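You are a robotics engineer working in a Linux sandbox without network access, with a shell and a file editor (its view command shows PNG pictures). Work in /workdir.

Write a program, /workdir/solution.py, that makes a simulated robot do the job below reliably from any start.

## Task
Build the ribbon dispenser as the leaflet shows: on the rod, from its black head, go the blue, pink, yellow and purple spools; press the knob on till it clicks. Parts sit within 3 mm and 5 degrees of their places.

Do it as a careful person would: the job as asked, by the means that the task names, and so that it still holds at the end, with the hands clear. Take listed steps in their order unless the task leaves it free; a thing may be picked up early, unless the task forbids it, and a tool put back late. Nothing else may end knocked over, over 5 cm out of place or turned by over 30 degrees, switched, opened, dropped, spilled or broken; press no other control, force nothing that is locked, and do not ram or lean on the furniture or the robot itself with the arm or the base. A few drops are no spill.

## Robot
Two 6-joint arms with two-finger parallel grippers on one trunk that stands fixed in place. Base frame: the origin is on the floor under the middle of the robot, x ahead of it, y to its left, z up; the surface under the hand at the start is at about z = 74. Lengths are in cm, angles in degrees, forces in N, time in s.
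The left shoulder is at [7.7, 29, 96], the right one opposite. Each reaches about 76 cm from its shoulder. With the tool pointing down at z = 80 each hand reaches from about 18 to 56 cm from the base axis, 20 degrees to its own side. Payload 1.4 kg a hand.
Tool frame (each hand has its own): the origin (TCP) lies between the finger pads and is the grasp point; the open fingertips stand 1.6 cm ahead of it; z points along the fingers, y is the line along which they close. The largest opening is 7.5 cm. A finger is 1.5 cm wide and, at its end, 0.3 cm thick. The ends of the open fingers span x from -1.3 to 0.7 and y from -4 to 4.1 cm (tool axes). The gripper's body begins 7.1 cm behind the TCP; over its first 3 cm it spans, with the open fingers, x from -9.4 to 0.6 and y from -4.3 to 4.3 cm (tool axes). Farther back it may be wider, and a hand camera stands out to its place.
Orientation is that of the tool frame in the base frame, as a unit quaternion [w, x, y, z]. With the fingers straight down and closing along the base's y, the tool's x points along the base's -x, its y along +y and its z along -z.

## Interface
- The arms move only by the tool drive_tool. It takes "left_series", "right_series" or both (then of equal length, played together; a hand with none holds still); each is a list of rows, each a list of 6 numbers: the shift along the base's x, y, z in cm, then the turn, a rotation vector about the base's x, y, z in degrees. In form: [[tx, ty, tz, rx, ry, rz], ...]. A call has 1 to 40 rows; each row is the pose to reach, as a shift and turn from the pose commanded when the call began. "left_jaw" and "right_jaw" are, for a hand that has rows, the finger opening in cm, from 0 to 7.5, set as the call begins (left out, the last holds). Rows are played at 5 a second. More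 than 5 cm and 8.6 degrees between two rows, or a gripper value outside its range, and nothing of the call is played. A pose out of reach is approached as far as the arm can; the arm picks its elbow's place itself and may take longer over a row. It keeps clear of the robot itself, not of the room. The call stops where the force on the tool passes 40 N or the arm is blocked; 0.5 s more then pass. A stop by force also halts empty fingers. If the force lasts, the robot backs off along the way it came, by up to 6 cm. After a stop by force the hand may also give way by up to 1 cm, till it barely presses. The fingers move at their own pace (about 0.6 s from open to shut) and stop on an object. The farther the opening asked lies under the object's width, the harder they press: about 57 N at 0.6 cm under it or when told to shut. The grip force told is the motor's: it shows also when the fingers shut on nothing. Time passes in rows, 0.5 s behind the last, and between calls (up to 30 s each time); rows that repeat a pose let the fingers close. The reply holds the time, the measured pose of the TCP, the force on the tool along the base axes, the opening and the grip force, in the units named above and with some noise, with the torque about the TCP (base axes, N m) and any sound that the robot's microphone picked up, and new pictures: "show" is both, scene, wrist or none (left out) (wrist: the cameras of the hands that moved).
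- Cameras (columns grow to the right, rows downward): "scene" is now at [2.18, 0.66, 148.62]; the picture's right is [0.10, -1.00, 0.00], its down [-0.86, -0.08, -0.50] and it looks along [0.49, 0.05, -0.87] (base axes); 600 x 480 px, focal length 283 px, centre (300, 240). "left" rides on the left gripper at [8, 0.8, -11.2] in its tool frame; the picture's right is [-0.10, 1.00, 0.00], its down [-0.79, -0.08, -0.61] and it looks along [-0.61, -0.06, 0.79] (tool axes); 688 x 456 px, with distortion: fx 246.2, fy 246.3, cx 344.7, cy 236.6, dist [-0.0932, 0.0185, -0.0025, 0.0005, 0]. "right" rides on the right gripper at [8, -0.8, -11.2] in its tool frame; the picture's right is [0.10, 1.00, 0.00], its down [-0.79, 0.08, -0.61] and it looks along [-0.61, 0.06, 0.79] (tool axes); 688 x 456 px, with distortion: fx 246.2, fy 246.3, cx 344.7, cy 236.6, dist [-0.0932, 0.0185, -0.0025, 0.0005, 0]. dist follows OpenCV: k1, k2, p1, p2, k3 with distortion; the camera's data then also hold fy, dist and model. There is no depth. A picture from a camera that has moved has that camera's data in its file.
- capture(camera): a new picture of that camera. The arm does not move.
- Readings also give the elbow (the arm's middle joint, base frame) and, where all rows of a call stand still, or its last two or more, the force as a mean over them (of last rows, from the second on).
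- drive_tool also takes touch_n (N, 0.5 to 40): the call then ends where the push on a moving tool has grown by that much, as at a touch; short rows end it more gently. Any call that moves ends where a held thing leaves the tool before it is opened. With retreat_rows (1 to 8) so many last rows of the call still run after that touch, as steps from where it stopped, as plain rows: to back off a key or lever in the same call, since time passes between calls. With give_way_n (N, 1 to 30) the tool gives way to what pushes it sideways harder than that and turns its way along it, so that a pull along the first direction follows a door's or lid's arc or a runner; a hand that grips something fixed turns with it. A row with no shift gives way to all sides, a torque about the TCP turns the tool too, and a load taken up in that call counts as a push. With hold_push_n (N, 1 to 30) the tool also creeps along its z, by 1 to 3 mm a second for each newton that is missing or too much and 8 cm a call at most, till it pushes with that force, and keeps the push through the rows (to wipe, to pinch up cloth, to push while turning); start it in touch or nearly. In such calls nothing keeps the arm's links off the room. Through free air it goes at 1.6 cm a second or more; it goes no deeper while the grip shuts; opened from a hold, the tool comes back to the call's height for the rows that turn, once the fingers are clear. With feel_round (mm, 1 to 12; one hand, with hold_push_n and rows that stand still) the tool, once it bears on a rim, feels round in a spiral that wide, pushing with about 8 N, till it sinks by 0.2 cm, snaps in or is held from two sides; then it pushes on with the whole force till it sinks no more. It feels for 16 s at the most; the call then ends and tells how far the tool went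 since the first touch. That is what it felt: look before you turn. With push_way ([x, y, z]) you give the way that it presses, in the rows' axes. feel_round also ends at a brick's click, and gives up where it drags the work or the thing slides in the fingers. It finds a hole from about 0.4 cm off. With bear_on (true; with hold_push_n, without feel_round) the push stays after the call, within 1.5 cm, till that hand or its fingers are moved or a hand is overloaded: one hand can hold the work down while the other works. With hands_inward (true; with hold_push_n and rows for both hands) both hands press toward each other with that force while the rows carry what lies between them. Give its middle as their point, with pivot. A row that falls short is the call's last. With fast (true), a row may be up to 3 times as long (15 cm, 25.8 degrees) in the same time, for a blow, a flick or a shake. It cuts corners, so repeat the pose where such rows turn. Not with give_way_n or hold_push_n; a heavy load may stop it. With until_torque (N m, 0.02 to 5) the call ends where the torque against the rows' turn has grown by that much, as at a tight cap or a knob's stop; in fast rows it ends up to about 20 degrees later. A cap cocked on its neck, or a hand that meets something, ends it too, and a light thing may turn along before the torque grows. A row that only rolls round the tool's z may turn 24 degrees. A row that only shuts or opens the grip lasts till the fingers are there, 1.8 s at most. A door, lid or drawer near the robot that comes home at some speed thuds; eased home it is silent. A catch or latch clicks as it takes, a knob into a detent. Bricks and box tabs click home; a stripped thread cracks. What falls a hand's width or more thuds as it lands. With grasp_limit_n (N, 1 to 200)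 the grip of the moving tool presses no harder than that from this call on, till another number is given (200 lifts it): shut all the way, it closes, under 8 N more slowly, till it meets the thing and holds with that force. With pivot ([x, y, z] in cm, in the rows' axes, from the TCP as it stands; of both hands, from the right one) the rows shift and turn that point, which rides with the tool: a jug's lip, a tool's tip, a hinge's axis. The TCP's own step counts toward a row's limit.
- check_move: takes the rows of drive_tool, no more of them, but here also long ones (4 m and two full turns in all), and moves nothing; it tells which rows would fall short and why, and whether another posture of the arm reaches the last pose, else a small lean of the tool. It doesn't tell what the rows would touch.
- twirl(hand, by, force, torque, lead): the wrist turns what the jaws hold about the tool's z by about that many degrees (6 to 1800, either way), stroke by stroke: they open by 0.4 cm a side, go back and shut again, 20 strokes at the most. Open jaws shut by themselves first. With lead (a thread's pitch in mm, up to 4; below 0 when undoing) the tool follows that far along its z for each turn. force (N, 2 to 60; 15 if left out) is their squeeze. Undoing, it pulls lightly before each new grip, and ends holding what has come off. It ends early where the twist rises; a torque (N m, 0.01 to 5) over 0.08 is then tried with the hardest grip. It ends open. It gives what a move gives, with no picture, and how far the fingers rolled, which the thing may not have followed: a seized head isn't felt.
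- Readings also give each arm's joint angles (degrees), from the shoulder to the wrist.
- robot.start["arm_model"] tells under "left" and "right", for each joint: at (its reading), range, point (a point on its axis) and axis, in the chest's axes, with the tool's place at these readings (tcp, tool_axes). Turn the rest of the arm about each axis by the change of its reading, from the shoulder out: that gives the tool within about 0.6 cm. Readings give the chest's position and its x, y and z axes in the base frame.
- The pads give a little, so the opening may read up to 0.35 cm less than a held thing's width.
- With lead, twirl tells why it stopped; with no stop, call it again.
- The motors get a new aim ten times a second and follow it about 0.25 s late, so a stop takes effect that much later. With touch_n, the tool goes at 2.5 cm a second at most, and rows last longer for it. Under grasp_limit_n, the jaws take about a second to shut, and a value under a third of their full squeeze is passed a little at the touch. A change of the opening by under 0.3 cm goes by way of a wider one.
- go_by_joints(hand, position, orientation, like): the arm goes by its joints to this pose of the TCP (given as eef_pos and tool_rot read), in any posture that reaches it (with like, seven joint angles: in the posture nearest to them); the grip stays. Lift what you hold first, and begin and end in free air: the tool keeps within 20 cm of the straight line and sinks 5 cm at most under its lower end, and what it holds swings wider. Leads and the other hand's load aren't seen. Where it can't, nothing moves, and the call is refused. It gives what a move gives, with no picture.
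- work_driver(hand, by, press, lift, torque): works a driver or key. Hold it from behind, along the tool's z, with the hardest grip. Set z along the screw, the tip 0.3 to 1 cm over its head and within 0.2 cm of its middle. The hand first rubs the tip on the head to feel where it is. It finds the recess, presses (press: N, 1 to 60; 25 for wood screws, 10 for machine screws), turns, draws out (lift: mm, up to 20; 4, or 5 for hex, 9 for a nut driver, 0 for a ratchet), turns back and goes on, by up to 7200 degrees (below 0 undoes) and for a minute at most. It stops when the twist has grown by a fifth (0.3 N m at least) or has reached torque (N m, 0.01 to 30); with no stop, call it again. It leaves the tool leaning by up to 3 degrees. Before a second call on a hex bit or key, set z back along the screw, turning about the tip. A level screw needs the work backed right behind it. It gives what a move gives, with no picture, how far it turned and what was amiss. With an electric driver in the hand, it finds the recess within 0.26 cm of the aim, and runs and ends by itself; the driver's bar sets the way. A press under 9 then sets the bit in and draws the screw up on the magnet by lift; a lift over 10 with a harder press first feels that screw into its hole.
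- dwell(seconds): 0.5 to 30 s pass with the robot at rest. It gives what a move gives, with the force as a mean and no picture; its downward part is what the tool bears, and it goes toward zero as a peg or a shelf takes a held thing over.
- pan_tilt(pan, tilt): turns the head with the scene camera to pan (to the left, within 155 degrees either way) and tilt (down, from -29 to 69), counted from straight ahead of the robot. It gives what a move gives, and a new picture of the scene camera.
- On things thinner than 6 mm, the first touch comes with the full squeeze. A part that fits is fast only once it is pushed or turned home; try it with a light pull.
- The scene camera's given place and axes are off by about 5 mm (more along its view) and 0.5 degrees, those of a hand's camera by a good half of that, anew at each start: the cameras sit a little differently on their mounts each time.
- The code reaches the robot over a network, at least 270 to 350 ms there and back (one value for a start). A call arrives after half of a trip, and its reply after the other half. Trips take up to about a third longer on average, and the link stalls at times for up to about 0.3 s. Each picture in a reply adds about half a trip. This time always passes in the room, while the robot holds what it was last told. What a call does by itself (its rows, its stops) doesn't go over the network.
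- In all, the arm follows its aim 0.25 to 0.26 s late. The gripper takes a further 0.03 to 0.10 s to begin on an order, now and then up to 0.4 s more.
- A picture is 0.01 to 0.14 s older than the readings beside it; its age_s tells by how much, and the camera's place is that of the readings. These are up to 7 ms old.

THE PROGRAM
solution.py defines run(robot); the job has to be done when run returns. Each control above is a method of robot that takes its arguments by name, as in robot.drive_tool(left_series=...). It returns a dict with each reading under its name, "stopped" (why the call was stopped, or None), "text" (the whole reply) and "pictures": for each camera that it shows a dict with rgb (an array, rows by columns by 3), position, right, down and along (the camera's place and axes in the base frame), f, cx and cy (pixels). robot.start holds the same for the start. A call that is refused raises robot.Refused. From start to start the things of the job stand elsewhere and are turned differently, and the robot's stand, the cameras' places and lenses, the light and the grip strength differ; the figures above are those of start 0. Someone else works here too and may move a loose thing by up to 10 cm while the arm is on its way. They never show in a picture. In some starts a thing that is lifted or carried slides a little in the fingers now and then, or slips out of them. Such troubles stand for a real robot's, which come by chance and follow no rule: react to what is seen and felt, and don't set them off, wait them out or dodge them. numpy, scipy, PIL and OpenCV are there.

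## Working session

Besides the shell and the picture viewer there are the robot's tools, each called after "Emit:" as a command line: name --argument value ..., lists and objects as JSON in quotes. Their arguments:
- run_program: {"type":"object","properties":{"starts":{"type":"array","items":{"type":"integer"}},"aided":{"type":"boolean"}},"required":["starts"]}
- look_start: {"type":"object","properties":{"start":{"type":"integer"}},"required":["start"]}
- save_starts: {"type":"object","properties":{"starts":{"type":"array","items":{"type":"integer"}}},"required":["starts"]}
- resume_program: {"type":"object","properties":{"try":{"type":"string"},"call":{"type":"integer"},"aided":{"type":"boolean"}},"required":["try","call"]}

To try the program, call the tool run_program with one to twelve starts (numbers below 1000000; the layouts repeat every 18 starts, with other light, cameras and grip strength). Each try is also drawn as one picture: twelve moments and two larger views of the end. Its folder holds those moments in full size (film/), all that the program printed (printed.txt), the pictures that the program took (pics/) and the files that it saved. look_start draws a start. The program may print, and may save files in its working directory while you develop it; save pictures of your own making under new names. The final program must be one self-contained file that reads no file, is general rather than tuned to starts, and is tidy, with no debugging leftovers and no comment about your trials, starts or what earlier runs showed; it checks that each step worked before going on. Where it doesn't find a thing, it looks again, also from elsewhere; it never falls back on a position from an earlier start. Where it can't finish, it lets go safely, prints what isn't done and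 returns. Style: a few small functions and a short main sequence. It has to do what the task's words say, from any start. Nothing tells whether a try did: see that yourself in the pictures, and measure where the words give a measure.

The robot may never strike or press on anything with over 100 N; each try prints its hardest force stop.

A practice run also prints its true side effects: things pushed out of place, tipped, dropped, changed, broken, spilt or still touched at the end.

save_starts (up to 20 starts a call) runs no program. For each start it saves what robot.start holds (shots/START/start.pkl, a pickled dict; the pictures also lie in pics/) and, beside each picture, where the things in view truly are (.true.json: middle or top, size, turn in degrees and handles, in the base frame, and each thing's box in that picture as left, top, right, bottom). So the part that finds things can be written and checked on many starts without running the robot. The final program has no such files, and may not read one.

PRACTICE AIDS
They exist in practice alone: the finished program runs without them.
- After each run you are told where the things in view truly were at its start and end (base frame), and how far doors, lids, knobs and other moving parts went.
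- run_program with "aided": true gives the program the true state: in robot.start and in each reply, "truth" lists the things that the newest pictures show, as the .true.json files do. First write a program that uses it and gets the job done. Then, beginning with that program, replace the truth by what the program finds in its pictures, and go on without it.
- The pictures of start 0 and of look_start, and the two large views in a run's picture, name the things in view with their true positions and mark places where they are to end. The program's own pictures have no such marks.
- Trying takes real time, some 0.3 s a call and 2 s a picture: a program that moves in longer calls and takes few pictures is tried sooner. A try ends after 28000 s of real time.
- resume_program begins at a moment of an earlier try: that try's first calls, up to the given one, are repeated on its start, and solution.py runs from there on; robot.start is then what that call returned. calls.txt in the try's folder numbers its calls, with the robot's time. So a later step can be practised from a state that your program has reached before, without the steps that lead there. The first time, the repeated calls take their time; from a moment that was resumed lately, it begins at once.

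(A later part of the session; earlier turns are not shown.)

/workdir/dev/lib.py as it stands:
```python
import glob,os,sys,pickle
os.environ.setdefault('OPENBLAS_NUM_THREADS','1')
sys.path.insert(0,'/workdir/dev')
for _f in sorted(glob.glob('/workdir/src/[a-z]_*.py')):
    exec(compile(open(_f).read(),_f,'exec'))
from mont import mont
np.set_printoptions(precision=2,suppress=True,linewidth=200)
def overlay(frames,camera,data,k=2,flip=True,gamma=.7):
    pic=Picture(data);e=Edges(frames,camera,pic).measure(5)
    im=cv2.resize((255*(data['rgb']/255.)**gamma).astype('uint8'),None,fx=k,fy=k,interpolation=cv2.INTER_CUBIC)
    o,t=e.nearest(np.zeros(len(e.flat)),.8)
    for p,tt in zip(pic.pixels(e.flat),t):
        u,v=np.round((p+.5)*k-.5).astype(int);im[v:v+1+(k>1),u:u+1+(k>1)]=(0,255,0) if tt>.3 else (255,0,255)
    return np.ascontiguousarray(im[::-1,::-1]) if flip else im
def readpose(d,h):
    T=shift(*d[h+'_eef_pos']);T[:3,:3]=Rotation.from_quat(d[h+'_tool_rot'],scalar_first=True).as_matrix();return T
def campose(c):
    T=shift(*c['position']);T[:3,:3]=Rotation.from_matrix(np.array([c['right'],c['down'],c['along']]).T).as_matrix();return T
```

View /workdir/runs/009_start0/o0093_right.jpg

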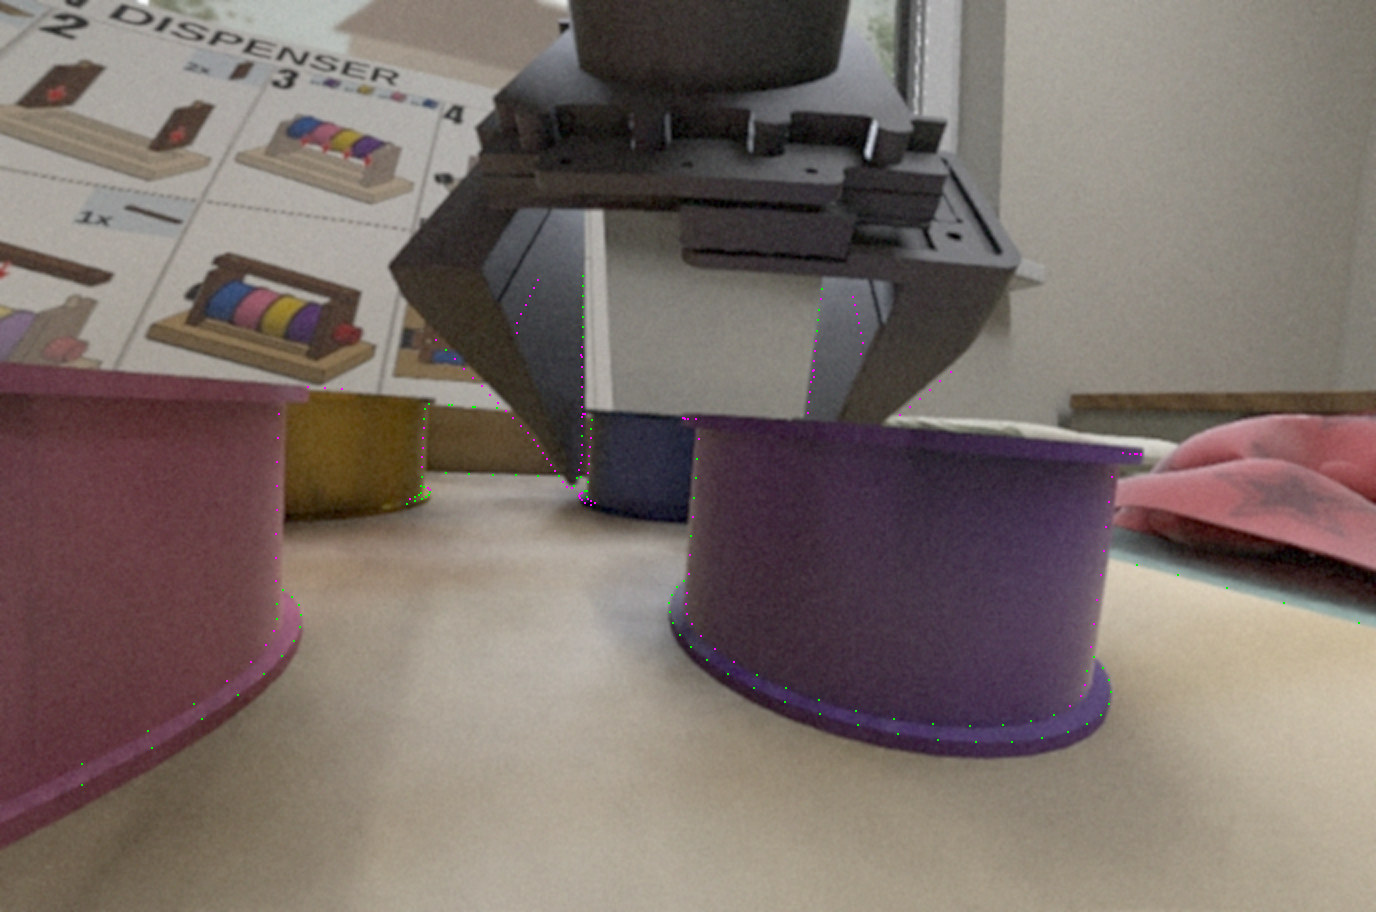

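```bash
cd /workdir && cat src/d_kinematics.py src/e_arm.py src/f_job.py
```

```text
# ---------------------------------------------------------------- moving

JOINTS = [0, 1, 3, 4, 5, 6]  # the readings that belong to joints that move


def swing(a, b, axis):
    """The turn about the axis that leads from direction a to direction b."""
    return np.degrees(np.arctan2(np.linalg.det([axis, a, b]), a @ b - (a @ axis) * (b @ axis)))


class Chain:
    """An arm's kinematics: a yaw joint, three pitch joints and two joints that cross in the wrist."""

    def __init__(self, model, chest):
        self.rest, self.range = np.array(model["at"])[JOINTS], np.array(model["range"])[JOINTS]
        self.points = apply(chest, model["point"])[JOINTS]
        self.axes = unit(np.array(model["axis"])[JOINTS] @ chest[:3, :3].T)
        self.tool = chest @ pose_of(model["tcp"], model["tool_axes"])
        self.wrist = self.points[5] + self.axes[5] * (self.axes[5] @ (self.points[4] - self.points[5]))

    def links(self, joints):
        """How each link has moved from its rest."""
        moves = [shift(*point) @ turn(*axis * change) @ shift(*-point)
                 for point, axis, change in zip(self.points, self.axes, joints - self.rest)]
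        return list(itertools.accumulate(moves, np.matmul))

    def pose(self, joints):
        return self.links(joints)[-1] @ self.tool

    def slopes(self, joints):
        """The tool's shift and turn for a degree of each joint."""
        links = self.links(joints)
        axes = np.array([link[:3, :3] @ axis for link, axis in zip(links, self.axes)])
        levers = (links[-1] @ self.tool)[:3, 3] - [apply(link, point) for link, point in zip(links, self.points)]
        return np.vstack([np.radians(np.cross(axes, levers)).T, axes.T])

    def solve(self, pose):
        """The joints for a pose of the tool, and their least distance in degrees from a limit."""
        foot, shoulder, elbow, forearm = self.points[:4]
        up, pitch, _, _, lean, roll = self.axes
        move = pose @ inv(self.tool)
        yaw = swing(self.wrist - foot, apply(move, self.wrist) - foot, up)
        move = shift(*foot) @ turn(*-yaw * up) @ shift(*-foot) @ move
        aim, before = move[:3, :3] @ roll, swing(pitch, roll, lean)
        leaned, pitched = np.sign(before) * angle(pitch, aim) - before, swing(roll, aim, pitch)
        rolled = swing(lean, (turn(*-leaned * lean) @ turn(*-pitched * pitch) @ move)[:3, :3] @ lean, roll)
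        span = apply(move, self.wrist) + apply(turn(*pitched * pitch), forearm - self.wrist) - shoulder
        upper, lower = elbow - shoulder, forearm - elbow
        cos = (span @ span - upper @ upper - lower @ lower) / (2 * norm(upper) * norm(lower))
        bent = np.degrees(np.arccos(np.clip(cos, -1, 0.99))) - swing(upper, lower, pitch)
        raised = swing(upper + apply(turn(*bent * pitch), lower), span, pitch)
        joints = (self.rest + [yaw, raised, bent, pitched - raised - bent, leaned, rolled] + 180) % 360 - 180
        stretch = norm(upper) + norm(lower) - norm(span) - 0.2
        return joints, min((joints - self.range[:, 0]).min() - 1, (self.range[:, 1] - joints).min() - 1, 3 * stretch)

    def nearest(self, pose):
        """Joints within their limits that come close to the pose."""
        return np.clip(self.solve(pose)[0], self.range[:, 0] + 1, self.range[:, 1] - 1)
class Trouble(Exception):
    """A step went wrong and may be tried again."""


STICTION = np.array([0.2, 0.35, -0.45, 0.5, 0.5, 0.5])  # how far each joint may rest off its command
DOWN = turn(0, 180)


class Arm:
    """One arm. It takes true poses, and learns from its camera how they differ from its readings."""

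    def __init__(self, job, side):
        start, scene = job.robot.start, job.scene
        self.job, self.side, self.sign = job, side, 1 if side == "left" else -1
        self.chain = Chain(start["arm_model"][side], pose_of(start["chest position"], start["chest axes"]))
        self.aim = self.pose_in(start)
        mount = inv(self.aim) @ camera_pose(start["pictures"][side])
        self.reading = scene.add("reading", None, self.aim)
        self.tool = scene.add(side + " hand", self.reading, np.eye(4), palm_shape(mount), (0.7, 3.2))
        self.camera = scene.add("camera", self.tool, mount, doubt=(0.22, 0.3))
        self.fingers = [scene.add("finger", self.tool, np.eye(4), finger_shape(s)) for s in (1, -1)]
        self.held, self.lessons, self.weights, self.leftover = None, [], np.zeros(21), np.zeros(6)
        self.width = self.force = None
        self.read(start)

    def pose_in(self, reply):
        w, *xyz = reply[self.side + "_tool_rot"]
        return pose_of(reply[self.side + "_eef_pos"], Rotation.from_quat([*xyz, w]).as_matrix().T)

    def read(self, reply):
        before, self.reading.local = self.reading.local, self.pose_in(reply)
        self.tool.local = inv(self.reading.local) @ moved(self.reading.local, self.error(self.reading.local))
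        way = between(before, self.reading.local)
        way = min(norm(way[:3]) + 0.3 * norm(way[3:]), 15)
        self.job.scene.loosen(self.tool, (0.04 + 0.02 * way, 0.15 + 0.05 * way))
        self.width = reply[self.side + "_width"]
        self.force = np.array(reply.get(self.side + "_mean force", reply[self.side + "_ft_force"]))
        for finger, side in zip(self.fingers, (1, -1)):
            finger.local, finger.pinched = shift(y=side * self.width / 2), bool(self.held)

    def causes(self, reading):
        """How joint offsets, sag, and offsets at the tool and at the shoulder would displace the tool."""
        slopes = self.chain.slopes(self.chain.nearest(reading))
        lever = reading[:3, :3] @ (-4.4, 0, -11)
        load = (np.degrees(slopes[2]) + np.cross(slopes[3:].T, lever)[:, 2]) * (0, 0.03, 0.03, 0.07, 0.07, 0)
        at_tool = np.vstack([reading[:3, :3], np.zeros((3, 3))])
        return np.hstack([1.5 * slopes, slopes * load, 0.4 * at_tool, np.diag([0.9, 0.9, 0.5, 0.3, 0.3, 0.3])])

    def error(self, reading):
        return self.causes(reading) @ self.weights + self.leftover

    def learn(self):
        """Takes in where the last picture has shown the tool to be."""
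        causes, error = self.causes(self.reading.pose), between(self.reading.pose, self.tool.pose)
        self.lessons = [old for old in self.lessons if norm(old[0] - causes) > 0.4] + [(causes, error)]
        noise = np.array([0.1, 0.1, 0.1, 0.25, 0.25, 0.25])
        rows = np.vstack([c / noise[:, None] for c, _ in self.lessons])
        wanted = np.hstack([e / noise for _, e in self.lessons])
        self.weights = np.linalg.solve(rows.T @ rows + np.eye(rows.shape[1]), rows.T @ wanted)
        self.leftover = error - causes @ self.weights

    def command(self, pose):
        """The reading at which the tool truly has this pose."""
        return moved(pose, -self.error(moved(pose, -self.error(pose))))

    def reach(self, pose):
        """Degrees left to the nearest joint limit."""
        margin = self.chain.solve(pose)[1]
        return self.chain.solve(moved(pose, -self.error(pose)))[1] if abs(margin) < 15 else margin

    def play(self, commands, jaw=None, **options):
        """Drives through the commands, and tells whether something has stopped the arm."""
        if jaw is not None:
            options[self.side + "_jaw"] = float(np.clip(jaw, 0, 7.5))
        for first in range(0, len(commands), 40):
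            chunk = commands[first:first + 40]
            options[self.side + "_series"] = [between(self.aim, command).tolist() for command in chunk]
            stopped = self.job.call("drive_tool", **options)["stopped"]
            self.aim = self.reading.pose if stopped or "hold_push_n" in options else chunk[-1]
            self.check_hold()
            if stopped:
                return True
        return False

    def check_hold(self):
        if self.held and self.width < self.held.pinched - 0.45:
            part = self.let_go()
            self.job.lose(part)
            raise Trouble(f"the {part.name} slipped out of the fingers")

    def let_go(self, parent=None, doubt=(0.1, 1.5)):
        part, self.held = self.held, None
        self.job.scene.put(part, parent or self.job.board, part.pose, doubt)
        return part

    def line(self, goal, pace):
        """Commands along the straight way to the goal, so many cm apart."""
        way = between(self.aim, self.command(goal))
        count = int(max(norm(way[:3]), norm(way[3:]) / 2.7) / pace) + 1
        return [moved(self.aim, way * (k + 1) / count) for k in range(count)]

    def quiver(self, commands, sizes):
        """Shakes the commands by about the joints' stiction, so that the joints come to the middle of it."""
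        shake = self.chain.slopes(self.chain.nearest(commands[-1])) @ STICTION
        return [moved(command, shake * size * (-1) ** k) for k, (command, size) in enumerate(zip(commands, sizes))]

    def move(self, goal, pace=1.0, exact=False, free=True):
        """Goes straight to the goal. An exact move through free air also shows where the command truly lies."""
        commands = self.line(goal, pace)
        commands += self.quiver(commands[-1:] * 9, np.r_[np.linspace(1.7, 0.5, 8), 0] if exact else [0])
        if self.play(commands):
            raise Trouble(f"the {self.side} arm was stopped")
        if exact and free:
            self.aim = moved(self.aim, 0.7 * between(self.aim, self.reading.pose))

    def grip(self, jaw, **options):
        self.play([self.aim] * 2, jaw, **options)

    def travel(self, goal, jaw=None):
        """Goes to the goal: straight up, across by the joints at the lowest height that is clear, and down."""
        ends, ways = (self.aim, self.command(goal)), []
        lowest = min(end[2, 3] for end in ends)
        for height in np.arange(lowest, max(lowest + 1, self.job.board.place[2] + 25), 2.0):
            up, down = ([self.chain.nearest(shift(z=z) @ end) for z in np.linspace(0, max(height - end[2, 3], 0), 6)]
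                        for end in ends)
            across = self.by_joints([up[-1], down[-1]])
            room = min(self.job.room(self, moved(c, self.error(c)), max(self.width, jaw or 0), slack=1.0) for c in across)
            ways.append((room, self.by_joints(up) + across + self.by_joints(down[::-1])))
            if room > 1.5:
                break
        if self.play(max(ways, key=lambda way: way[0])[1], jaw):
            raise Trouble(f"the {self.side} arm was stopped")
        off = between(self.aim, self.reading.pose)
        if norm(off[:3]) > 1.0 or norm(off[3:]) > 2.5:
            self.aim = self.reading.pose

    def by_joints(self, stops):
        """Commands that lead through these sets of joint angles, and slow down toward both ends."""
        lengths = [0]
        for a, b in zip(stops, stops[1:]):
            speeds = [self.chain.slopes(joints) @ (b - a) for joints in (a, (a + b) / 2, b)]
            lengths.append(lengths[-1] + 1e-6 + max(max(norm(s[:3]) / 2.0, norm(s[3:]) / 5.5) for s in speeds))
        even = np.linspace(0, 1, int(lengths[-1]) + (4 if lengths[-1] > 0.01 else 2))[1:]
        eased = (even - 0.06 * np.sin(2 * np.pi * even)) * lengths[-1]
        return [self.chain.pose(np.array([np.interp(at, lengths, joint) for joint in np.transpose(stops)])) for at in eased]

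    def park(self):
        """Takes the hand to its own side, out of the scene camera's view of the board."""
        goal = shift(*self.chain.points[0][:2] + (19, 13 * self.sign), self.chain.points[1][2]) @ turn(y=-10) @ DOWN
        if norm(self.tool.place - goal[:3, 3]) > 4:
            self.travel(goal)


def camera_pose(data):
    return pose_of(data["position"], [data["right"], data["down"], data["along"]])
# ---------------------------------------------------------------- knowing where things are

def spins(degrees):
    return [turn(z=z) for z in np.arange(0, 360, degrees)]


ROUND = spins(7.5)
HALF_TURN = spins(180)
NOWHERE = shift(z=-1000)
RESTING = ((0.4, 0.4, 0.05), (1, 1, 4))  # the doubt about a thing that lies on a level surface

Grip = collections.namedtuple("Grip", "cost tool width")


def grips(width, at, tilts, back=0.0, cost=0.0):
    """Grips of a part, the best first: tilted about the line on which the fingers close, and drawn back."""
    return [Grip(cost + 0.25 * k, at @ turn(y=-tilt) @ DOWN @ shift(z=-back), width) for k, tilt in enumerate(tilts)]


class Job:
    """The robot, and what it knows of the kit."""

    def __init__(self, robot):
        self.robot, self.scene, self.sounds, self.pictures = robot, Scene(), [], {}
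        self.floor = self.scene.add("floor", None, np.eye(4))
        self.head = self.scene.add("head", None, np.eye(4))
        self.camera = self.scene.add("camera", self.head, np.eye(4), doubt=((0.3, 0.3, 0.7), 0.4))
        self.board = self.scene.add("board", self.floor, NOWHERE, board_shape())
        self.around = self.scene.add("surroundings", self.board, np.eye(4), surroundings_shape())
        self.base = self.scene.add("base", self.floor, NOWHERE, base_shape())
        flat, on_side, over, across = np.eye(4), turn(90), turn(180), turn(z=90)
        self.uprights = [self.part("upright", upright_shape(), HALF_TURN, [on_side, flat],
                                   grips(1.0, shift(z=7), (10, 20, 0, 30, 40, 48))
                                   + grips(5.0, shift(z=6.5) @ across, (52, 60, -42), 1.5, 3)) for _ in HOLDER_YS]
        self.spools = [self.part(colour + " spool", spool_shape(colour), ROUND + [over @ spin for spin in ROUND],
                                 [flat, on_side], grips(5.2, flat, (48, 51, 45), 0.9) + grips(5.2, flat, (-40,), 1.0, 1)
                                 + grips(5.2, flat, (100, 108, 92, 116, 123), 0.7)) for colour in COLOURS]
        self.rod = self.part("rod", rod_shape(), ROUND, [turn(93.5)],
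                             grips(2.38, shift(z=-1.3), (134, 138, 130, 105, 90, 70), 0.8))
        self.knob = self.part("knob", knob_shape(), ROUND, [flat, over, on_side],
                              grips(2.4, shift(z=0.4), (-38, -42, -34, 48), 0.75) + grips(2.4, flat, (140, -132), 1.3, 2))
        self.handle = self.part("handle", handle_shape(), HALF_TURN + [over @ spin for spin in HALF_TURN],
                                [flat, turn(y=90)], grips(2.0, shift(z=-0.25) @ across, (15, 0, -15), 1.65)
                                + grips(2.0, shift(z=-0.05) @ across, (30, 42), 1.65, 0.5)
                                + grips(2.0, shift(y=-3, z=-0.05) @ across, (30, 42), 1.65, 1.5))
        self.parts = [*self.uprights, *self.spools, self.rod, self.knob, self.handle]
        self.arms = self.left, self.right = Arm(self, "left"), Arm(self, "right")

    def part(self, name, shape, twins, rests, ways_to_grip):
        """A loose part, with the turns that leave it looking the same and the ways in which it can lie."""
        part = self.scene.add(name, self.floor, NOWHERE, shape)
        part.twins, part.rests, part.grips = twins, rests, ways_to_grip
        return part

    def call(self, control, **arguments):
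        reply = getattr(self.robot, control)(**arguments)
        self.sounds += [line for line in reply["text"].splitlines() if "sound" in line or "heard" in line]
        if "left_eef_pos" in reply:
            for arm in self.arms:
                arm.read(reply)
        return reply

    def other(self, arm):
        return self.right if arm is self.left else self.left

    def lose(self, part):
        self.scene.put(part, self.floor, NOWHERE, (0, 0))

    def is_lost(self, part):
        return part.parent is self.floor

    def look(self, arm, *unsure):
        """Takes a picture with the hand's camera, fits the model to it and follows up what is not as expected."""
        picture = self.pictures[arm.camera] = Picture(self.call("capture", camera=arm.side)["pictures"][arm.side])
        self.scene.loosen(self.base, ((0.02, 0.02, 0), (0, 0, 0.1)))
        for part in self.parts:
            self.scene.loosen(part, (0.01, 0.15))
        self.scene.fit(arm.camera, picture, [arm.tool, *unsure], tries=12)
        if (self.board.shown * self.board.match + self.base.shown * self.base.match
                < 0.25 * (self.board.shown + self.base.shown) - 5):
            self.scene.put(arm.tool, arm.reading, moved(arm.reading.pose, arm.error(arm.reading.pose)), (0.7, 3))
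            raise Trouble(f"the {arm.side} camera does not show what it should")
        for thing in [self.base, *self.parts]:
            if thing.shown > 30 and thing.match < 0.3:
                self.follow_up(arm.camera, thing)
        for each in self.arms:
            each.leftover += between(each.reading.pose, each.tool.pose) - each.error(each.reading.pose)
        arm.learn()

    def follow_up(self, camera, thing):
        """Looks for a thing that is not where it was: first close by, and then all over the picture."""
        scene, picture, before = self.scene, self.pictures[camera], (thing.local, self.scene.spread.copy())
        lying = thing.parent is self.board
        middle = thing.parent.pose if thing.parent.name.endswith("hand") else shift(*apply(thing.pose, thing.skin.mean(0)))
        scene.loosen(thing, ((0.8, 0.8, 0), (0, 0, 8)) if thing is self.base else (0.5, 8), middle)
        if scene.seek(thing, camera, picture, tries=8) > 0.5 or (lying and spot(self, camera, thing)):
            scene.fit(camera, picture)
        else:
            thing.local, scene.spread = before

    def overview(self, pan=None, tilt=58):
        """Takes a picture with the scene camera, the hands out of its way."""
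        for arm in self.arms:
            arm.park()
        pan = np.degrees(np.arctan2(*self.board.place[1::-1])) if pan is None else pan
        data = self.call("pan_tilt", pan=float(pan), tilt=tilt)["pictures"]["scene"]
        self.head.local, self.pictures[self.camera] = camera_pose(data), Picture(data)
        self.scene.loosen(self.camera, (0.1, 0.1))

    def room(self, arm, pose, width, ignore=(), slack=0.0):
        """The hand's least distance from other things, as a multiple of what its errors call for."""
        pieces = [(arm.tool, pose)] + [(f, pose @ shift(y=s * width / 2)) for f, s in zip(arm.fingers, (1, -1))]
        if arm.held and arm.held not in ignore:
            pieces.append((arm.held, pose @ arm.held.local))
        skin, least = np.vstack([apply(at, piece.skin) for piece, at in pieces]), 4.0
        for thing in self.scene.frames:
            if thing.shape and not any(thing.rides_on(frame) for frame in (arm.tool, *ignore)):
                care = 2 if thing.rides_on(self.other(arm).tool) else 1
                least = min(least, gap(thing, thing.pose, skin, pose, slack) / care)
                points = apply(thing.pose, thing.skin)
                points = points[((points > skin.min(0) - 3) & (points < skin.max(0) + 3)).all(1)]
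                if len(points):
                    least = min(least, *(gap(piece, at, points, pose, slack) / care for piece, at in pieces))
        return least


def gap(thing, pose, points, tool, slack):
    """The points' least distance from a thing; one unit is 1.5 mm at the TCP and more away from it."""
    own = apply(inv(pose), points)
    near = ((own > thing.skin.min(0) - 3) & (own < thing.skin.max(0) + 3)).all(1)
    if not near.any():
        return np.inf
    distance = np.min([solid.distance(own[near]) for solid in thing.shape], 0) - slack
    return (distance / (0.12 + 0.035 * norm(points[near] - tool[:3, 3], axis=1))).min()
```

```bash
cd /workdir && cat src/g_find.py src/h_choose.py
```

```text
# ---------------------------------------------------------------- finding things

def plan_view(job, camera, plane, size, cell):
    """The camera's last picture as laid on a plane: the tint and the place of each cell."""
    ticks = [np.arange(-half, half + cell / 2, cell) for half in size]
    places = apply(plane, np.stack([*np.meshgrid(*ticks, indexing="ij"), np.zeros(list(map(len, ticks)))], -1))
    seen = apply(inv(camera.pose), places)
    flat, picture = seen[..., :2] / np.maximum(seen[..., 2:], 0.1), job.pictures[camera]
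    tints = np.log(picture.sample(np.clip(flat, -3, 3)) + 2) @ TINT
    return np.where(picture.inside(flat)[..., None], tints, np.nan), places


def tint_of(paint):
    return np.log(PAINT[paint]) @ TINT


def likeness(tints, wanted):
    """How much the tints look like the wanted ones, from 0 to 1; shade and glare count less than hue."""
    off, depth = tints - wanted, norm(wanted[..., 1:], axis=-1)
    paler = (off[..., 1:] * unit(wanted[..., 1:])).sum(-1) ** 2
    other_hue = (off[..., 1:] ** 2).sum(-1) - paler
    return np.nan_to_num(np.exp(-0.5 * ((off[..., 0] / 0.3) ** 2 + paler / (0.08 + 0.4 * depth) ** 2
                                        + other_hue / (0.08 + 0.2 * depth) ** 2)))


def find_board(job):
    """Looks for a wooden oblong of the board's size with the table round it."""
    for pan, tilt in ((0, 58), (25, 55), (-25, 55), (0, 42)):
        job.overview(pan, tilt)
        guesses = []
        for yaw in range(-45, 46, 3):
            tints, places = plan_view(job, job.camera, shift(45, 0, TABLE + BOARD_THICK) @ turn(z=yaw), (45, 80), 0.5)
            warmth = np.nan_to_num(np.clip(tints[..., 1], -0.25, 0.15)).astype(np.float32)
            inner, outer = (cv2.blur(warmth, (137 + rim, 43 + rim)) for rim in (0, 12))
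            score = inner - outer
            guesses.append((score.max(), shift(*places.reshape(-1, 3)[score.argmax()]) @ turn(z=yaw)))
        job.scene.put(job.board, job.floor, max(guesses, key=lambda g: g[0])[1], ((1.5, 1.5, 0), (0, 0, 3)))
        job.scene.fit(job.camera, job.pictures[job.camera], [job.board, job.camera])
        if job.board.match > 0.4:
            return
        job.lose(job.board)
    raise Trouble("the board was not found")


def base_guesses(job, camera):
    """Places on the board with two dark slots, as far apart as the base's."""
    slots = np.zeros((2, 27, 81), np.float32)
    for slot, column in zip(slots, (9, 71)):
        slot[:, column - 8:column + 9], slot[:, column - 2:column + 3] = 1 / 12, -1 / 5
    guesses = []
    for yaw in range(-88, 90, 4):
        tints, places = plan_view(job, camera, job.board.pose @ shift(z=BASE_TOP) @ turn(z=yaw), (32, 32), 0.2)
        light = np.nan_to_num(tints[..., 0], nan=3).astype(np.float32)
        score = np.minimum(*(cv2.filter2D(light, -1, slot) for slot in slots))
        score *= cv2.blur(likeness(tints, tint_of("beech")), (85, 43)) ** 2
        guesses.append((score.max(), pose_of(places.reshape(-1, 3)[score.argmax()] - BASE_TOP * Z,
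                                             (job.board.pose @ turn(z=yaw))[:3, :3].T)))
    return [max(guesses[first:first + 5], key=lambda g: g[0])[1] for first in range(0, len(guesses), 5)]


def rested(job, part, pose):
    """The pose raised or lowered till the part rests on what is under it."""
    points = apply(pose, part.skin)
    above = points.mean(0) + 1000 * Z
    far = cast([job.around, job.board, job.base], above, points - above)[0]
    return shift(z=((far - 1) * (points[:, 2] - above[2])).max(initial=-5)) @ pose


class Search:
    """A search for one part among the colours, on and round the board, that the other things do not explain."""

    def __init__(self, job, camera, part):
        self.job, self.part, self.eye = job, part, camera.place
        tints, places = plan_view(job, camera, job.board.pose @ shift(-6, 0, 1), (23, 46), 0.25)
        self.rays = (places - self.eye).reshape(-1, 3)
        self.depth, expected = cast([f for f in job.scene.frames if f is not part], self.eye, self.rays)
        off = (tints.reshape(-1, 3) - expected)[norm(expected - tint_of("board"), axis=1) < 0.05]
        self.tints = tints.reshape(-1, 3) - np.nanmedian(np.vstack([off, np.zeros(3)]), 0)
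        self.explained = likeness(self.tints, np.where(np.isnan(expected), tint_of("table"), expected))
        paints = {part.shape[0].paint} | ({"white"} if part in job.spools else set())
        own, rival = (np.max([likeness(self.tints, tint_of(paint)) for paint in group], 0)
                      for group in (paints, PAINT.keys() - paints - {"pit", "slot", "steel"}))
        mask = (own > np.maximum(rival, self.explained + 0.05)) & (self.depth > 0.8)
        for colour in set(COLOURS) - paints:
            self.explained = np.maximum(self.explained, likeness(self.tints, tint_of(colour)))
        mask = cv2.morphologyEx(mask.reshape(places.shape[:2]).astype(np.uint8), cv2.MORPH_OPEN, np.ones((3, 3)))
        count, labels = cv2.connectedComponents(cv2.morphologyEx(mask, cv2.MORPH_CLOSE, np.ones((5, 5))))
        cells = np.prod(np.sort(np.ptp(part.shape[0].skin, axis=0))[1:]) * 18
        self.patches = sorted((np.flatnonzero(labels == k) for k in range(1, count)),
                              key=lambda patch: abs(np.log(len(patch) / cells)))[:5]

    def guesses(self):
        """The odds, pose and patch of each way the part may lie: in the board's holders or where its colour shows."""
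        job, part = self.job, self.part
        if part in job.uprights:
            taken = [other.place for other in job.uprights if other is not part]
            holders = [job.board.pose @ shift(HOLDER_X, y, 0.2) for y in HOLDER_YS]
            yield from ((2, pose, []) for pose in holders if norm(taken - pose[:3, 3]) > 2)
        if part is job.rod:
            yield 2, job.board.pose @ shift(*ROD_REST) @ turn(90), []
        middle = part.shape[0].skin.mean(0)
        for patch, rest in itertools.product(self.patches, part.rests):
            ray = np.r_[cv2.minAreaRect(self.rays[patch, :2].astype(np.float32))[0], self.rays[0, 2]]
            x, y, _ = apply(inv(job.board.pose), self.eye + ray)
            odds = (1 if rest is part.rests[0] else 0.7) * (1 if -19 < x < 10 and abs(y) < 37 else 0.4)
            alike = len(part.twins) > 4 and abs(rest[2, 2]) > 0.9
            for move in [shift(x, y) for x in (-1, 0, 1) for y in (-1, 0, 1)] if alike else spins(10):
                pose = rested(job, part, shift(*self.eye + ray) @ move @ rest @ shift(*-middle))
                along = (apply(pose, middle)[2] - self.eye[2]) / ray[2] - 1
                yield odds, shift(*ray[:2] * along) @ pose, patch

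    def fill(self, odds, pose, patch):
        """The odds, times the share of the patch and of the part's outline in which the colours suit the pose."""
        self.job.scene.put(self.part, self.job.board, pose, RESTING, shift(*apply(pose, self.part.skin.mean(0))))
        near = np.flatnonzero(norm(np.cross(unit(self.rays), pose[:3, 3] - self.eye), axis=1)
                              < norm(self.part.skin, axis=1).max())
        depth, expected = cast([self.part], self.eye, self.rays[near])
        own, covered = likeness(self.tints[near], expected), depth < self.depth[near]
        shares = (own / (own + self.explained[near] + 0.02))[covered]
        return odds * shares.sum() / (len(np.union1d(near[covered], patch)) + 20)


def spot(job, camera, part):
    """Looks for the part in the camera's last picture, and tells whether it is there."""
    scene, picture, before, found = job.scene, job.pictures[camera], (part.parent, part.pose), []
    if part is job.base:
        for pose in base_guesses(job, camera):
            scene.put(part, job.board, pose, RESTING)
            found.append((scene.seek(part, camera, picture) - 0.25, part.pose))
    else:
        search = Search(job, camera, part)
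        for odds, pose, patch in sorted(search.guesses(), key=lambda guess: -search.fill(*guess))[:8]:
            search.fill(odds, pose, patch)
            match = scene.seek(part, camera, picture)
            found.append((search.fill(odds, part.pose, patch) * (match - 0.15), part.pose))
    score, pose = max(found, key=lambda f: f[0], default=(0, None))
    part.score = score  # DEV
    parent, pose = (job.board, pose) if score > 0.12 else before
    scene.put(part, parent, pose, RESTING, shift(*apply(pose, part.skin.mean(0))))
    return score > 0.12


def find(job, thing):
    """Looks for a lost thing with the scene camera, and then from near by with the hands' cameras."""
    job.overview()
    job.scene.fit(job.camera, job.pictures[job.camera], [job.camera])
    views = [(thing.place, 0)] if spot(job, job.camera, thing) else []
    views += [(apply(job.board.pose, (x, y, 0)), yaw) for x, yaw in ((0, 0), (-10, 40)) for y in (-20, 20, -3, 3)]
    for place, yaw in views:
        arm = job.left if place[1] > job.board.place[1] else job.right
        job.other(arm).park()
        watch(job, arm, [place], -yaw * arm.sign, 55, 25)
        job.look(arm)
        if spot(job, arm.camera, thing):
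            job.scene.fit(arm.camera, job.pictures[arm.camera])
            return
    if job.is_lost(thing):
        raise Trouble(f"the {thing.name} was not found")


def survey(job):
    """Finds the board and all that lies on it, and lets each hand see how its readings are off."""
    find_board(job)
    for thing in [job.base, *job.parts]:
        spot(job, job.camera, thing)
    job.scene.fit(job.camera, job.pictures[job.camera])
    for arm in job.arms:
        for y, yaw in ((8, 50), (18, 0)):
            watch(job, arm, [apply(job.board.pose, (0, y * arm.sign, 0))], -yaw * arm.sign, 50, 29)
            job.look(arm)
        for thing in [job.base, *job.parts]:
            if job.is_lost(thing) or (thing.shown > 40 and (thing.place - job.board.place)[1] * arm.sign > 0):
                spot(job, arm.camera, thing)
        job.scene.fit(arm.camera, job.pictures[arm.camera])
        arm.park()
# ---------------------------------------------------------------- choosing poses

Hold = collections.namedtuple("Hold", "cost pose arm grip")


def drawn_up(pose, far):
    """The tool drawn upward as far as that goes without moving along the line on which the fingers close."""
    return shift(*far * unit(Z - pose[2, 1] * pose[:3, 1])) @ pose


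def best_pose(job, arm, options, widths, ignore=(), rises=(0,), extra=lambda pose: 0):
    """Of the (cost, pose) options, the best that the arm reaches with room to spare; None if there is none."""
    reached = []
    for cost, pose in options:
        margin = arm.reach(pose) if pose[2, 2] < -0.3 else -1
        if margin > 0.5:
            margin = min(margin, arm.reach(drawn_up(pose, rises[-1])) + 2)
            reached += [(cost + 3 * np.exp(-margin / 4), pose)] * int(margin > 0.5)
    best = None
    for cost, pose in sorted(reached, key=lambda option: option[0]):
        if best and cost >= best[0]:
            break
        room = job.room(arm, pose, widths[0], ignore)
        if room > 0.3:
            room = min(job.room(arm, drawn_up(pose, rise), width, ignore) for rise in rises for width in widths)
            cost += 6 * np.exp(-1.5 * room) + extra(pose)
            if room > 0.3 and (not best or cost < best[0]):
                best = cost, pose
    return best


def watch(job, arm, places, yaw, dip, distance):
    """Takes the hand's camera to where it sees the places, about from that way and that far."""
    def hidden(pose):
        eye = (pose @ arm.camera.local)[:3, 3]
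        others = [frame for frame in job.scene.frames if not frame.rides_on(arm.tool)]
        crowded = 2 * np.exp(-job.room(arm, pose, 0, slack=1.0))
        return crowded + 4 * np.mean(cast(others, eye, np.array(places) - eye)[0] < 0.97)

    options = []
    for turned, dipped, farther, (below, aside) in itertools.product(
            range(-45, 46, 15), (-12, 0, 12, 24), (0, 3, 6, 10, 16), ((14, 0), (26, 0), (8, 28), (8, -28))):
        view = turn(z=yaw + turned) @ turn(y=90 + dip + dipped) @ turn(z=90)
        camera = shift(*np.mean(places, 0)) @ view @ shift(z=-distance - farther) @ turn(-below) @ turn(y=aside)
        options.append((abs(turned) / 30 + abs(dipped) / 25 + farther / 6 + abs(aside) / 60 + abs(below - 14) / 40,
                        camera @ inv(arm.camera.local)))
    best = best_pose(job, arm, options, [0.6], rises=(0, -1), extra=hidden)
    if not best:
        raise Trouble(f"the {arm.side} hand has no place to look from")
    arm.travel(best[1], jaw=0.6)


def holds(job, part, pose, only=None, ignore=()):
    """The best way for each hand and grip to hold the part at that pose, where there is one."""
    found = {}
    for arm, number in only or itertools.product(job.arms, range(len(part.grips))):
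        grip = part.grips[number]
        tools = [pose @ twin @ grip.tool for twin in part.twins]
        best = best_pose(job, arm, [(grip.cost + 2 * abs(tool[2, 1]), tool) for tool in tools],
                         (grip.width - 0.3, grip.width + 1.6), (part, job.other(arm).tool, *ignore), (0, 2, 5))
        if best:
            found[arm, number] = Hold(*best, arm, grip)
    return found


def stopover(job, part, starts, ends):
    """Where to lay the part down for a new grip: the holds to pick it, to lay it down and to take it again."""
    best, others = (np.inf,), [thing for thing in [job.board, job.base, *job.parts] if thing is not part]
    places = sorted((apply(job.board.pose, (x, y, 0)) for x in (-6.5, -3, 1, 5) for y in range(-30, 31, 3)),
                    key=lambda place: norm(place - part.place) + norm(place - job.base.place) / 2)
    tried = 0
    for place, rest, yaw in itertools.product(places, part.rests, spins(30)):
        pose = rested(job, part, shift(*place) @ yaw @ rest @ shift(*-part.skin.mean(0)))
        points = apply(pose, part.skin)
        level = np.c_[points[:, :2], np.full(len(points), place[2] + 1.1)]
        if points[:, 2].min() > place[2] + 0.1 or min(gap(thing, thing.pose, level, pose, 1.0) for thing in others) < 0:
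            continue
        seconds = holds(job, part, pose, ends)
        for (a, down), (b, up) in itertools.product(holds(job, part, pose, starts).items() if seconds else (),
                                                    seconds.items()):
            cost = starts[a].cost + down.cost + up.cost + ends[b].cost + 6 * (not same_pinch(down, up))
            best = min(best, (cost, starts[a], down, up, ends[b]), key=lambda way: way[0])
        tried += bool(seconds)
        if best[0] < 3.5 + tried / 6:
            break
    if len(best) == 1:
        raise Trouble(f"there is no way to grip the {part.name}")
    return best[1:]


def same_pinch(a, b):
    """Whether one hold turns into the other by a swing about the line on which the fingers close."""
    return a.arm is b.arm and angle(a.pose[:3, 1], b.pose[:3, 1]) < 25
```

```bash
cd /workdir && cat src/i_handle.py src/j_steps.py; cat solution.py; cat dev/dbg.py; cat dev/lg; cat /tmp/p.py
```

```text
# ---------------------------------------------------------------- handling parts

def nearest(part, goal):
    """Of the poses in which the part looks as it does at the goal, the one that takes the least turn."""
    now = part.pose
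    pose = max((goal @ twin for twin in part.twins), key=lambda twin: np.sum(twin[:3, :3] * now[:3, :3]))
    return pose @ turn(z=swing(pose[:3, 0], now[:3, 0], pose[:3, 2])) if len(part.twins) > 4 else pose


def miss(part, goal):
    """The shift and turn that would take the part to the goal."""
    return between(part.pose, nearest(part, goal))


def is_at(part, goal, length, degrees):
    off = miss(part, goal)
    return norm(off[:3]) < length and norm(off[3:]) < degrees


def close_on(job, part, hold, rises):
    """Brings the open fingers round the part, looking on the way, and shuts them."""
    arm, planned = hold.arm, part.pose
    for rise in (*rises, None):
        job.look(arm, part)
        off = between(planned, part.pose)
        if norm(off[:3]) > 1.0 or norm(off[3:]) > 14 or (part.shown > 12 and part.match < 0.3):
            if part.match < 0.3:
                job.lose(part)
            raise Trouble(f"the {part.name} is no longer where it was")
        goal = drawn_up(part.pose @ inv(planned) @ hold.pose, rise or 0)
        if norm(goal[:3, 3] - arm.tool.place) > 0.12:
            arm.move(goal, 0.7, exact=not rise)
    arm.grip(0)
    if abs(arm.width - hold.grip.width + 0.2) > 0.55:
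        arm.grip(hold.grip.width + 1.6)
        raise Trouble(f"the fingers missed the {part.name}")
    centred = shift(*arm.tool.pose[:3, 1] * ((arm.tool.place - goal[:3, 3]) @ arm.tool.pose[:3, 1]))
    job.scene.put(part, arm.tool, centred @ part.pose, (0.15, (1, 3, 1)), arm.tool.pose)
    arm.held, part.pinched = part, arm.width


def pick(job, part, hold):
    job.other(hold.arm).park()
    hold.arm.travel(drawn_up(hold.pose, 5), jaw=hold.grip.width + 1.6)
    close_on(job, part, hold, [0])


def carry(job, arm, goal):
    """Takes the held part to a pose of the tool, and sees how it sits in the fingers there."""
    arm.travel(goal)
    job.scene.loosen(arm.held, ((0.25, 0.02, 0.25), (0.5, 5, 0.5)), arm.tool.pose)
    job.look(arm, arm.held)


def guide(arm, frame, local, **manner):
    """Moves the held part straight to a pose in that frame."""
    arm.move(nearest(arm.held, frame.pose @ local) @ inv(arm.held.local), 0.5, **manner)


def align(job, arm, frame, local, length, degrees, eyes=None):
    """Moves the held part to a pose in that frame, again and again till the hands' cameras show it there."""
    part = arm.held
    for _ in range(4):
        guide(arm, frame, local, exact=True)
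        job.scene.loosen(part, ((0.05, 0.02, 0.05), (0.2, 1, 0.2)), arm.tool.pose)
        for eye in eyes or [arm]:
            job.look(eye, *([part] if eye is arm else [arm.tool, part]))
        if is_at(part, frame.pose @ local, length, degrees):
            break


def release(arm, parent):
    """Opens the fingers a little, and leaves the part on what is under it."""
    arm.let_go(parent)
    arm.grip(arm.width + 1.3)


def withdraw(arm):
    arm.move(drawn_up(arm.tool.pose, 5), 0.6)


def regrip(job, part, first, down, up):
    """Picks the part up, lays it down in another way and takes it again."""
    lying = down.pose @ inv(down.grip.tool)
    pick(job, part, first)
    carry(job, down.arm, shift(z=2) @ down.pose)
    align(job, down.arm, job.floor, shift(z=0.4) @ lying, 0.3, 4)
    guide(down.arm, job.floor, lying, exact=True, free=False)
    release(down.arm, job.board)
    if same_pinch(down, up):
        up.arm.move(up.pose, 1.0)
        close_on(job, part, up, [])
    else:
        withdraw(down.arm)
        pick(job, part, up)


def fetch(job, part, local, rise):
    """Takes the part to that far above its place in the base, and tells which hand holds it."""
    for thing in (job.base, part):
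        if job.is_lost(thing):
            find(job, thing)
    planned = job.base.pose
    starts = holds(job, part, part.pose)
    ends = holds(job, part, planned @ local, ignore=[spool for spool in job.spools if spool.parent is job.base])
    both = min(starts.keys() & ends.keys(), key=lambda key: starts[key].cost + ends[key].cost, default=None)
    if both:
        pick(job, part, starts[both])
        end = ends[both]
    else:
        *way, end = stopover(job, part, starts, ends)
        regrip(job, part, *way)
    carry(job, end.arm, shift(z=rise) @ job.base.pose @ inv(planned) @ end.pose)
    return end.arm
# ---------------------------------------------------------------- the leaflet's steps

def set_upright(job, part, home):
    arm = fetch(job, part, home, 3.5)
    helper = job.other(arm)
    foot = apply(job.base.pose @ home, [(x, -0.6 * arm.sign, 2.5) for x in (-2.5, 0, 2.5)])
    watch(job, helper, foot, 60 * arm.sign, 35, 20)
    job.look(helper, part)
    align(job, arm, job.base, shift(z=2.5) @ home, 0.15, 1.0, [arm, helper])
    align(job, arm, job.base, shift(z=1.65) @ home, 0.1, 0.7, [arm, helper])
    arm.play([arm.aim] * 3, hold_push_n=8, feel_round=2, push_way=[0, 0, -1])
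    job.look(helper, arm.tool, part)
    print("miss", miss(part, job.base.pose @ home))
    release(arm, job.base)
    withdraw(arm)
    job.scene.put(part, job.base, job.base.pose @ home, ((0.04, 0.04, 0.02), (1.5, 0.3, 0.6)))
    job.look(helper, part)
    print("miss", miss(part, job.base.pose @ home))


def set_spool(job, part, home):
    arm = fetch(job, part, home, 8)
    seated = [spool.local[1, 3] for spool in job.spools if spool.parent is job.base]
    free = min([SLOT_Y - 0.5 + SPOOL_WIDE / 2, *seated]) - SPOOL_WIDE
    aside = max(min(free - 0.45, home[1, 3]), (free - SLOT_Y + 0.5 + SPOOL_WIDE / 2) / 2) - home[1, 3]
    clear = max(aside, -3.8 - home[1, 3])
    align(job, arm, job.base, shift(y=clear, z=7.5) @ home, 0.3, 2)
    guide(arm, job.base, shift(y=clear, z=5.6) @ home)
    align(job, arm, job.base, shift(y=aside, z=5.5) @ home, 0.12, 1.2)
    align(job, arm, job.base, shift(y=aside, z=0.35) @ home, 0.2, 2)
    guide(arm, job.base, shift(z=0.25) @ home)
    guide(arm, job.base, shift(z=0.05) @ home, exact=True, free=False)
    release(arm, job.base)
    withdraw(arm)
    job.look(arm, part)
    print("miss", miss(part, job.base.pose @ home))
import sys; sys.path.insert(0,'/workdir/dev')
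from dbg import *
def run(robot):
    log_to_file()
    job=resume(robot,'/workdir/runs/008_start0/up1.pkl')
    for k,(u,y) in enumerate(zip(job.spools,SPOOL_YS)):
        set_spool(job,u,shift(0,y,CRADLE_Z)@turn(90));snap(job,f'sp{k}.pkl')
"""dev hooks: logging, overlays, checkpoints"""
import lib,time,copy
from lib import *
import builtins
def log_to_file():
    f=open('log.txt','a',buffering=1);real=builtins.print
    def pr(*a,**k):real(*a,**{**k,'file':f})
    lib.print=pr;globals()['print']=pr
    return pr
ST={'n':0,'t':0,'cpu':time.process_time()}
_call=Job.call
def call(self,control,**a):
    r=_call(self,control,**a);ST['n']+=1;ST['t']=r.get('time',ST['t'])
    if r.get('truth'):ST['truth']=r['truth']
    if r.get('pictures'):ST['pic']=r['pictures']
    extra=[l for l in r['text'].splitlines() if not l.startswith(('left','right','time','chest','head','pictures','truth'))]
    if extra and control!='capture':print(f"  [{ST['n']}]",control,str(extra)[:260])
    return r
Job.call=call
def snap(job,name):
    r,job.robot=job.robot,None;p,job.pictures=job.pictures,{}
    pickle.dump((job,ST['n']),open(name,'wb'));job.robot=r;job.pictures=p
def lite(job):
    return [(job.scene.frames.index(f.parent) if f.parent else None,f.local.copy()) for f in job.scene.frames],job.scene.spread.astype('float32')
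def save(job,cam,data,tag):
    im=overlay(job.scene.frames,cam,data,flip=tag!='scene')
    cv2.imwrite(f"o{ST['n']:04d}_{tag}.jpg",im[...,::-1],[cv2.IMWRITE_JPEG_QUALITY,88,cv2.IMWRITE_JPEG_SAMPLING_FACTOR,cv2.IMWRITE_JPEG_SAMPLING_FACTOR_444])
_look=Job.look
def look(self,arm,*u):
    before=arm.tool.pose;st=lite(self)
    try:_look(self,arm,*u)
    finally:
        save(self,arm.camera,ST['pic'][arm.side],arm.side)
        pickle.dump((st,lite(self)[0],arm.side,[self.scene.frames.index(f) for f in u],ST['pic'][arm.side],ST.get('truth')),open(f"l{ST['n']:04d}.pkl",'wb'))
        print(f"  [{ST['n']}] look {arm.side[0]}",between(before,arm.tool.pose),' '.join(f'{f.name[:4]} {f.shown:.0f}/{f.match:.2f}' for f in [self.board,self.base,*u]))
Job.look=look
def rel(job,f,ref=None):
    T=inv((ref or job.base).pose)@f.pose;return np.r_[T[:3,3],rotvec(T)]
def resume(robot,path):
    job,ST['n']=pickle.load(open(path,'rb'));job.robot=robot
    new=Job(Fake(pickle.load(open('/workdir/shots/0/start.pkl','rb'))))
    for f,g in zip(job.scene.frames,new.scene.frames):
        f.twins,f.rests,f.grips=g.twins,g.rests,g.grips
        if 'hand' not in f.name:f.shape,f.skin=g.shape,g.skin
        for k,v in g.__dict__.items():f.__dict__.setdefault(k,v)
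    for a,b in ((job,new),(job.left,new.left),(job.right,new.right)):
        for k,v in b.__dict__.items():a.__dict__.setdefault(k,v)
    return job
class Fake:
    def __init__(s,start):s.start=start
    def pan_tilt(s,**k):return s.start
def nominal(job,s=0):
    B=job.board.pose
    P=[shift(3.5,0,0),shift(3.5,16.5,.2),shift(3.5,22.5,.2),shift(4.5,-25,1.3),shift(-4,-16,1.3),shift(4.5,-16,1.3),shift(-4,-25,1.3),shift(-5.8,29.5,2)@turn(90),shift(-6,-10,.9),shift(-6,2,.6)]
    if s%18==3:P[8]=shift(-15.4,5,.3)
    if s%18==13:P[9]=shift(-15.2,12.6,0)@turn(z=-4)
    return P
def load_look(run,n,job=None,after=True):
    job=job or pickle.load(open(f'/workdir/runs/{run}/survey.pkl','rb'))[0]
    st,aft,side,u,pic,truth=pickle.load(open(f'/workdir/runs/{run}/l{n:04d}.pkl','rb'))
    for f,(p,l) in zip(job.scene.frames,aft if after else st[0]):f.parent,f.local=(None if p is None else job.scene.frames[p]),l
    job.scene.spread=st[1].astype(float);arm=job.left if side=='left' else job.right
    job.pictures[arm.camera]=Picture(pic)
    return job,arm,pic,[job.scene.frames[k] for k in u],truth

_overview=Job.overview
def overview(self,*a,**k):
    _overview(self,*a,**k)
    if not isinstance(self.robot,Fake):pickle.dump(ST['pic']['scene'],open(f"s{ST['n']:04d}.pkl",'wb'))
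Job.overview=overview

_play=Arm.play
def play(self,commands,jaw=None,**o):
    try:return _play(self,commands,jaw,**o)
    finally:print(f"  [{ST['n']}] {self.side[0]} {sys._getframe(1).f_code.co_name} {len(commands)} t{ST['t']:.0f} lag",between(commands[-1],self.reading.pose),'w%.2f'%self.width,self.force.round(0))
Arm.play=play
def traced(name,after=None):
    f=getattr(lib,name)
    def g(*a,**k):
        print(name,*[getattr(x,'name',getattr(x,'side','')) for x in a]);r=f(*a,**k)
        if after:after(r,*a)
        return r
    setattr(lib,name,g);globals()[name]=g
for _n in ('pick','regrip','find','set_upright','set_spool','watch'):traced(_n)
traced('spot',lambda r,job,cam,f:print('   ',r,'%.2f'%f.score,rel(job,f,job.board)))
_is_at=lib.is_at
def is_at(part,goal,l,d):
    print('      miss',part.name[:6],miss(part,goal));return _is_at(part,goal,l,d)
lib.is_at=is_at
_fu=Job.follow_up
def fu(self,cam,f):
    p=f.pose;m=f.match;_fu(self,cam,f);print('  FOLLOW',f.name,'%.0f %.2f %.2f'%(f.shown,m,f.match),between(p,f.pose))
Job.follow_up=fu
#!/bin/bash
# lg RUN [from] [to]: compact log
f=/workdir/runs/$1/log.txt
sed -n "${2:-1},${3:-\$}p" $f | sed -E 's/\[ +/[/g; s/ +\]/]/g; s/([^0-9])0\.([0-9])/\1.\2/g; s/-0\.([] ])/0\1/g; s/([0-9])\.([] ])/\1\2/g' | tr -s ' '
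import sys; sys.path.insert(0,'/workdir/dev')
from dbg import *
LAY={0:(45,0),1:(55,-10),2:(50,-10),3:(50,0),5:(55,5),6:(40,5),7:(50,10),8:(45,-5),10:(40,10),13:(40,10),17:(45,10)}
def mk(s):
    job=Job(Fake(pickle.load(open(f'/workdir/shots/{s}/start.pkl','rb'))))
    job.scene.put(job.board,job.floor,shift(LAY[s][0]-3.5,LAY[s][1],74.6),(0,0))
    for f,p in zip([job.base]+job.parts,nominal(job,s)):job.scene.put(f,job.board,job.board.pose@p,(.1,1))
    for a in job.arms:a.reading.local=shift(26,43*a.sign,96)@DOWN
    return job
def d(h):return f'{h.arm.side[0]} {h.cost:.1f} z{h.pose[:3,2].round(1)}'.replace('0.','.')
if __name__=='__main__':
  for s in map(int,sys.argv[1:]):
    job=mk(s);print('--',s)
    G=[shift(0,-6.1,.7),shift(0,6.1,.7)]+[shift(0,y,5.12)@turn(90) for y in (4.05,1.35,-1.35,-4.05)]+[shift(0,6.6,5.12)@turn(90),shift(0,-7.7,5.12)@turn(90),shift(0,0,10.2)]
    for f,g in zip(job.parts,G):
        t=time.time();g=job.base.pose@g
        st,en=holds(job,f,f.pose),holds(job,f,g)
        both=sorted((st[k].cost+en[k].cost,k[1],d(st[k]),d(en[k])) for k in st if k in en)
        if both:r=both[0][1:]
        elif not st or not en:r=('NONE',len(st),len(en))
        else:
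            try:w=stopover(job,f,st,en);r=[d(h) for h in w]+[str(apply(inv(job.board.pose),w[1].pose[:3,3]).round(0))]
            except Trouble:r='NO STOP'
        print(f.name[:6],*r,'%.0fs'%(time.time()-t))
        job.scene.put(f,job.base,g,(0,0))
```

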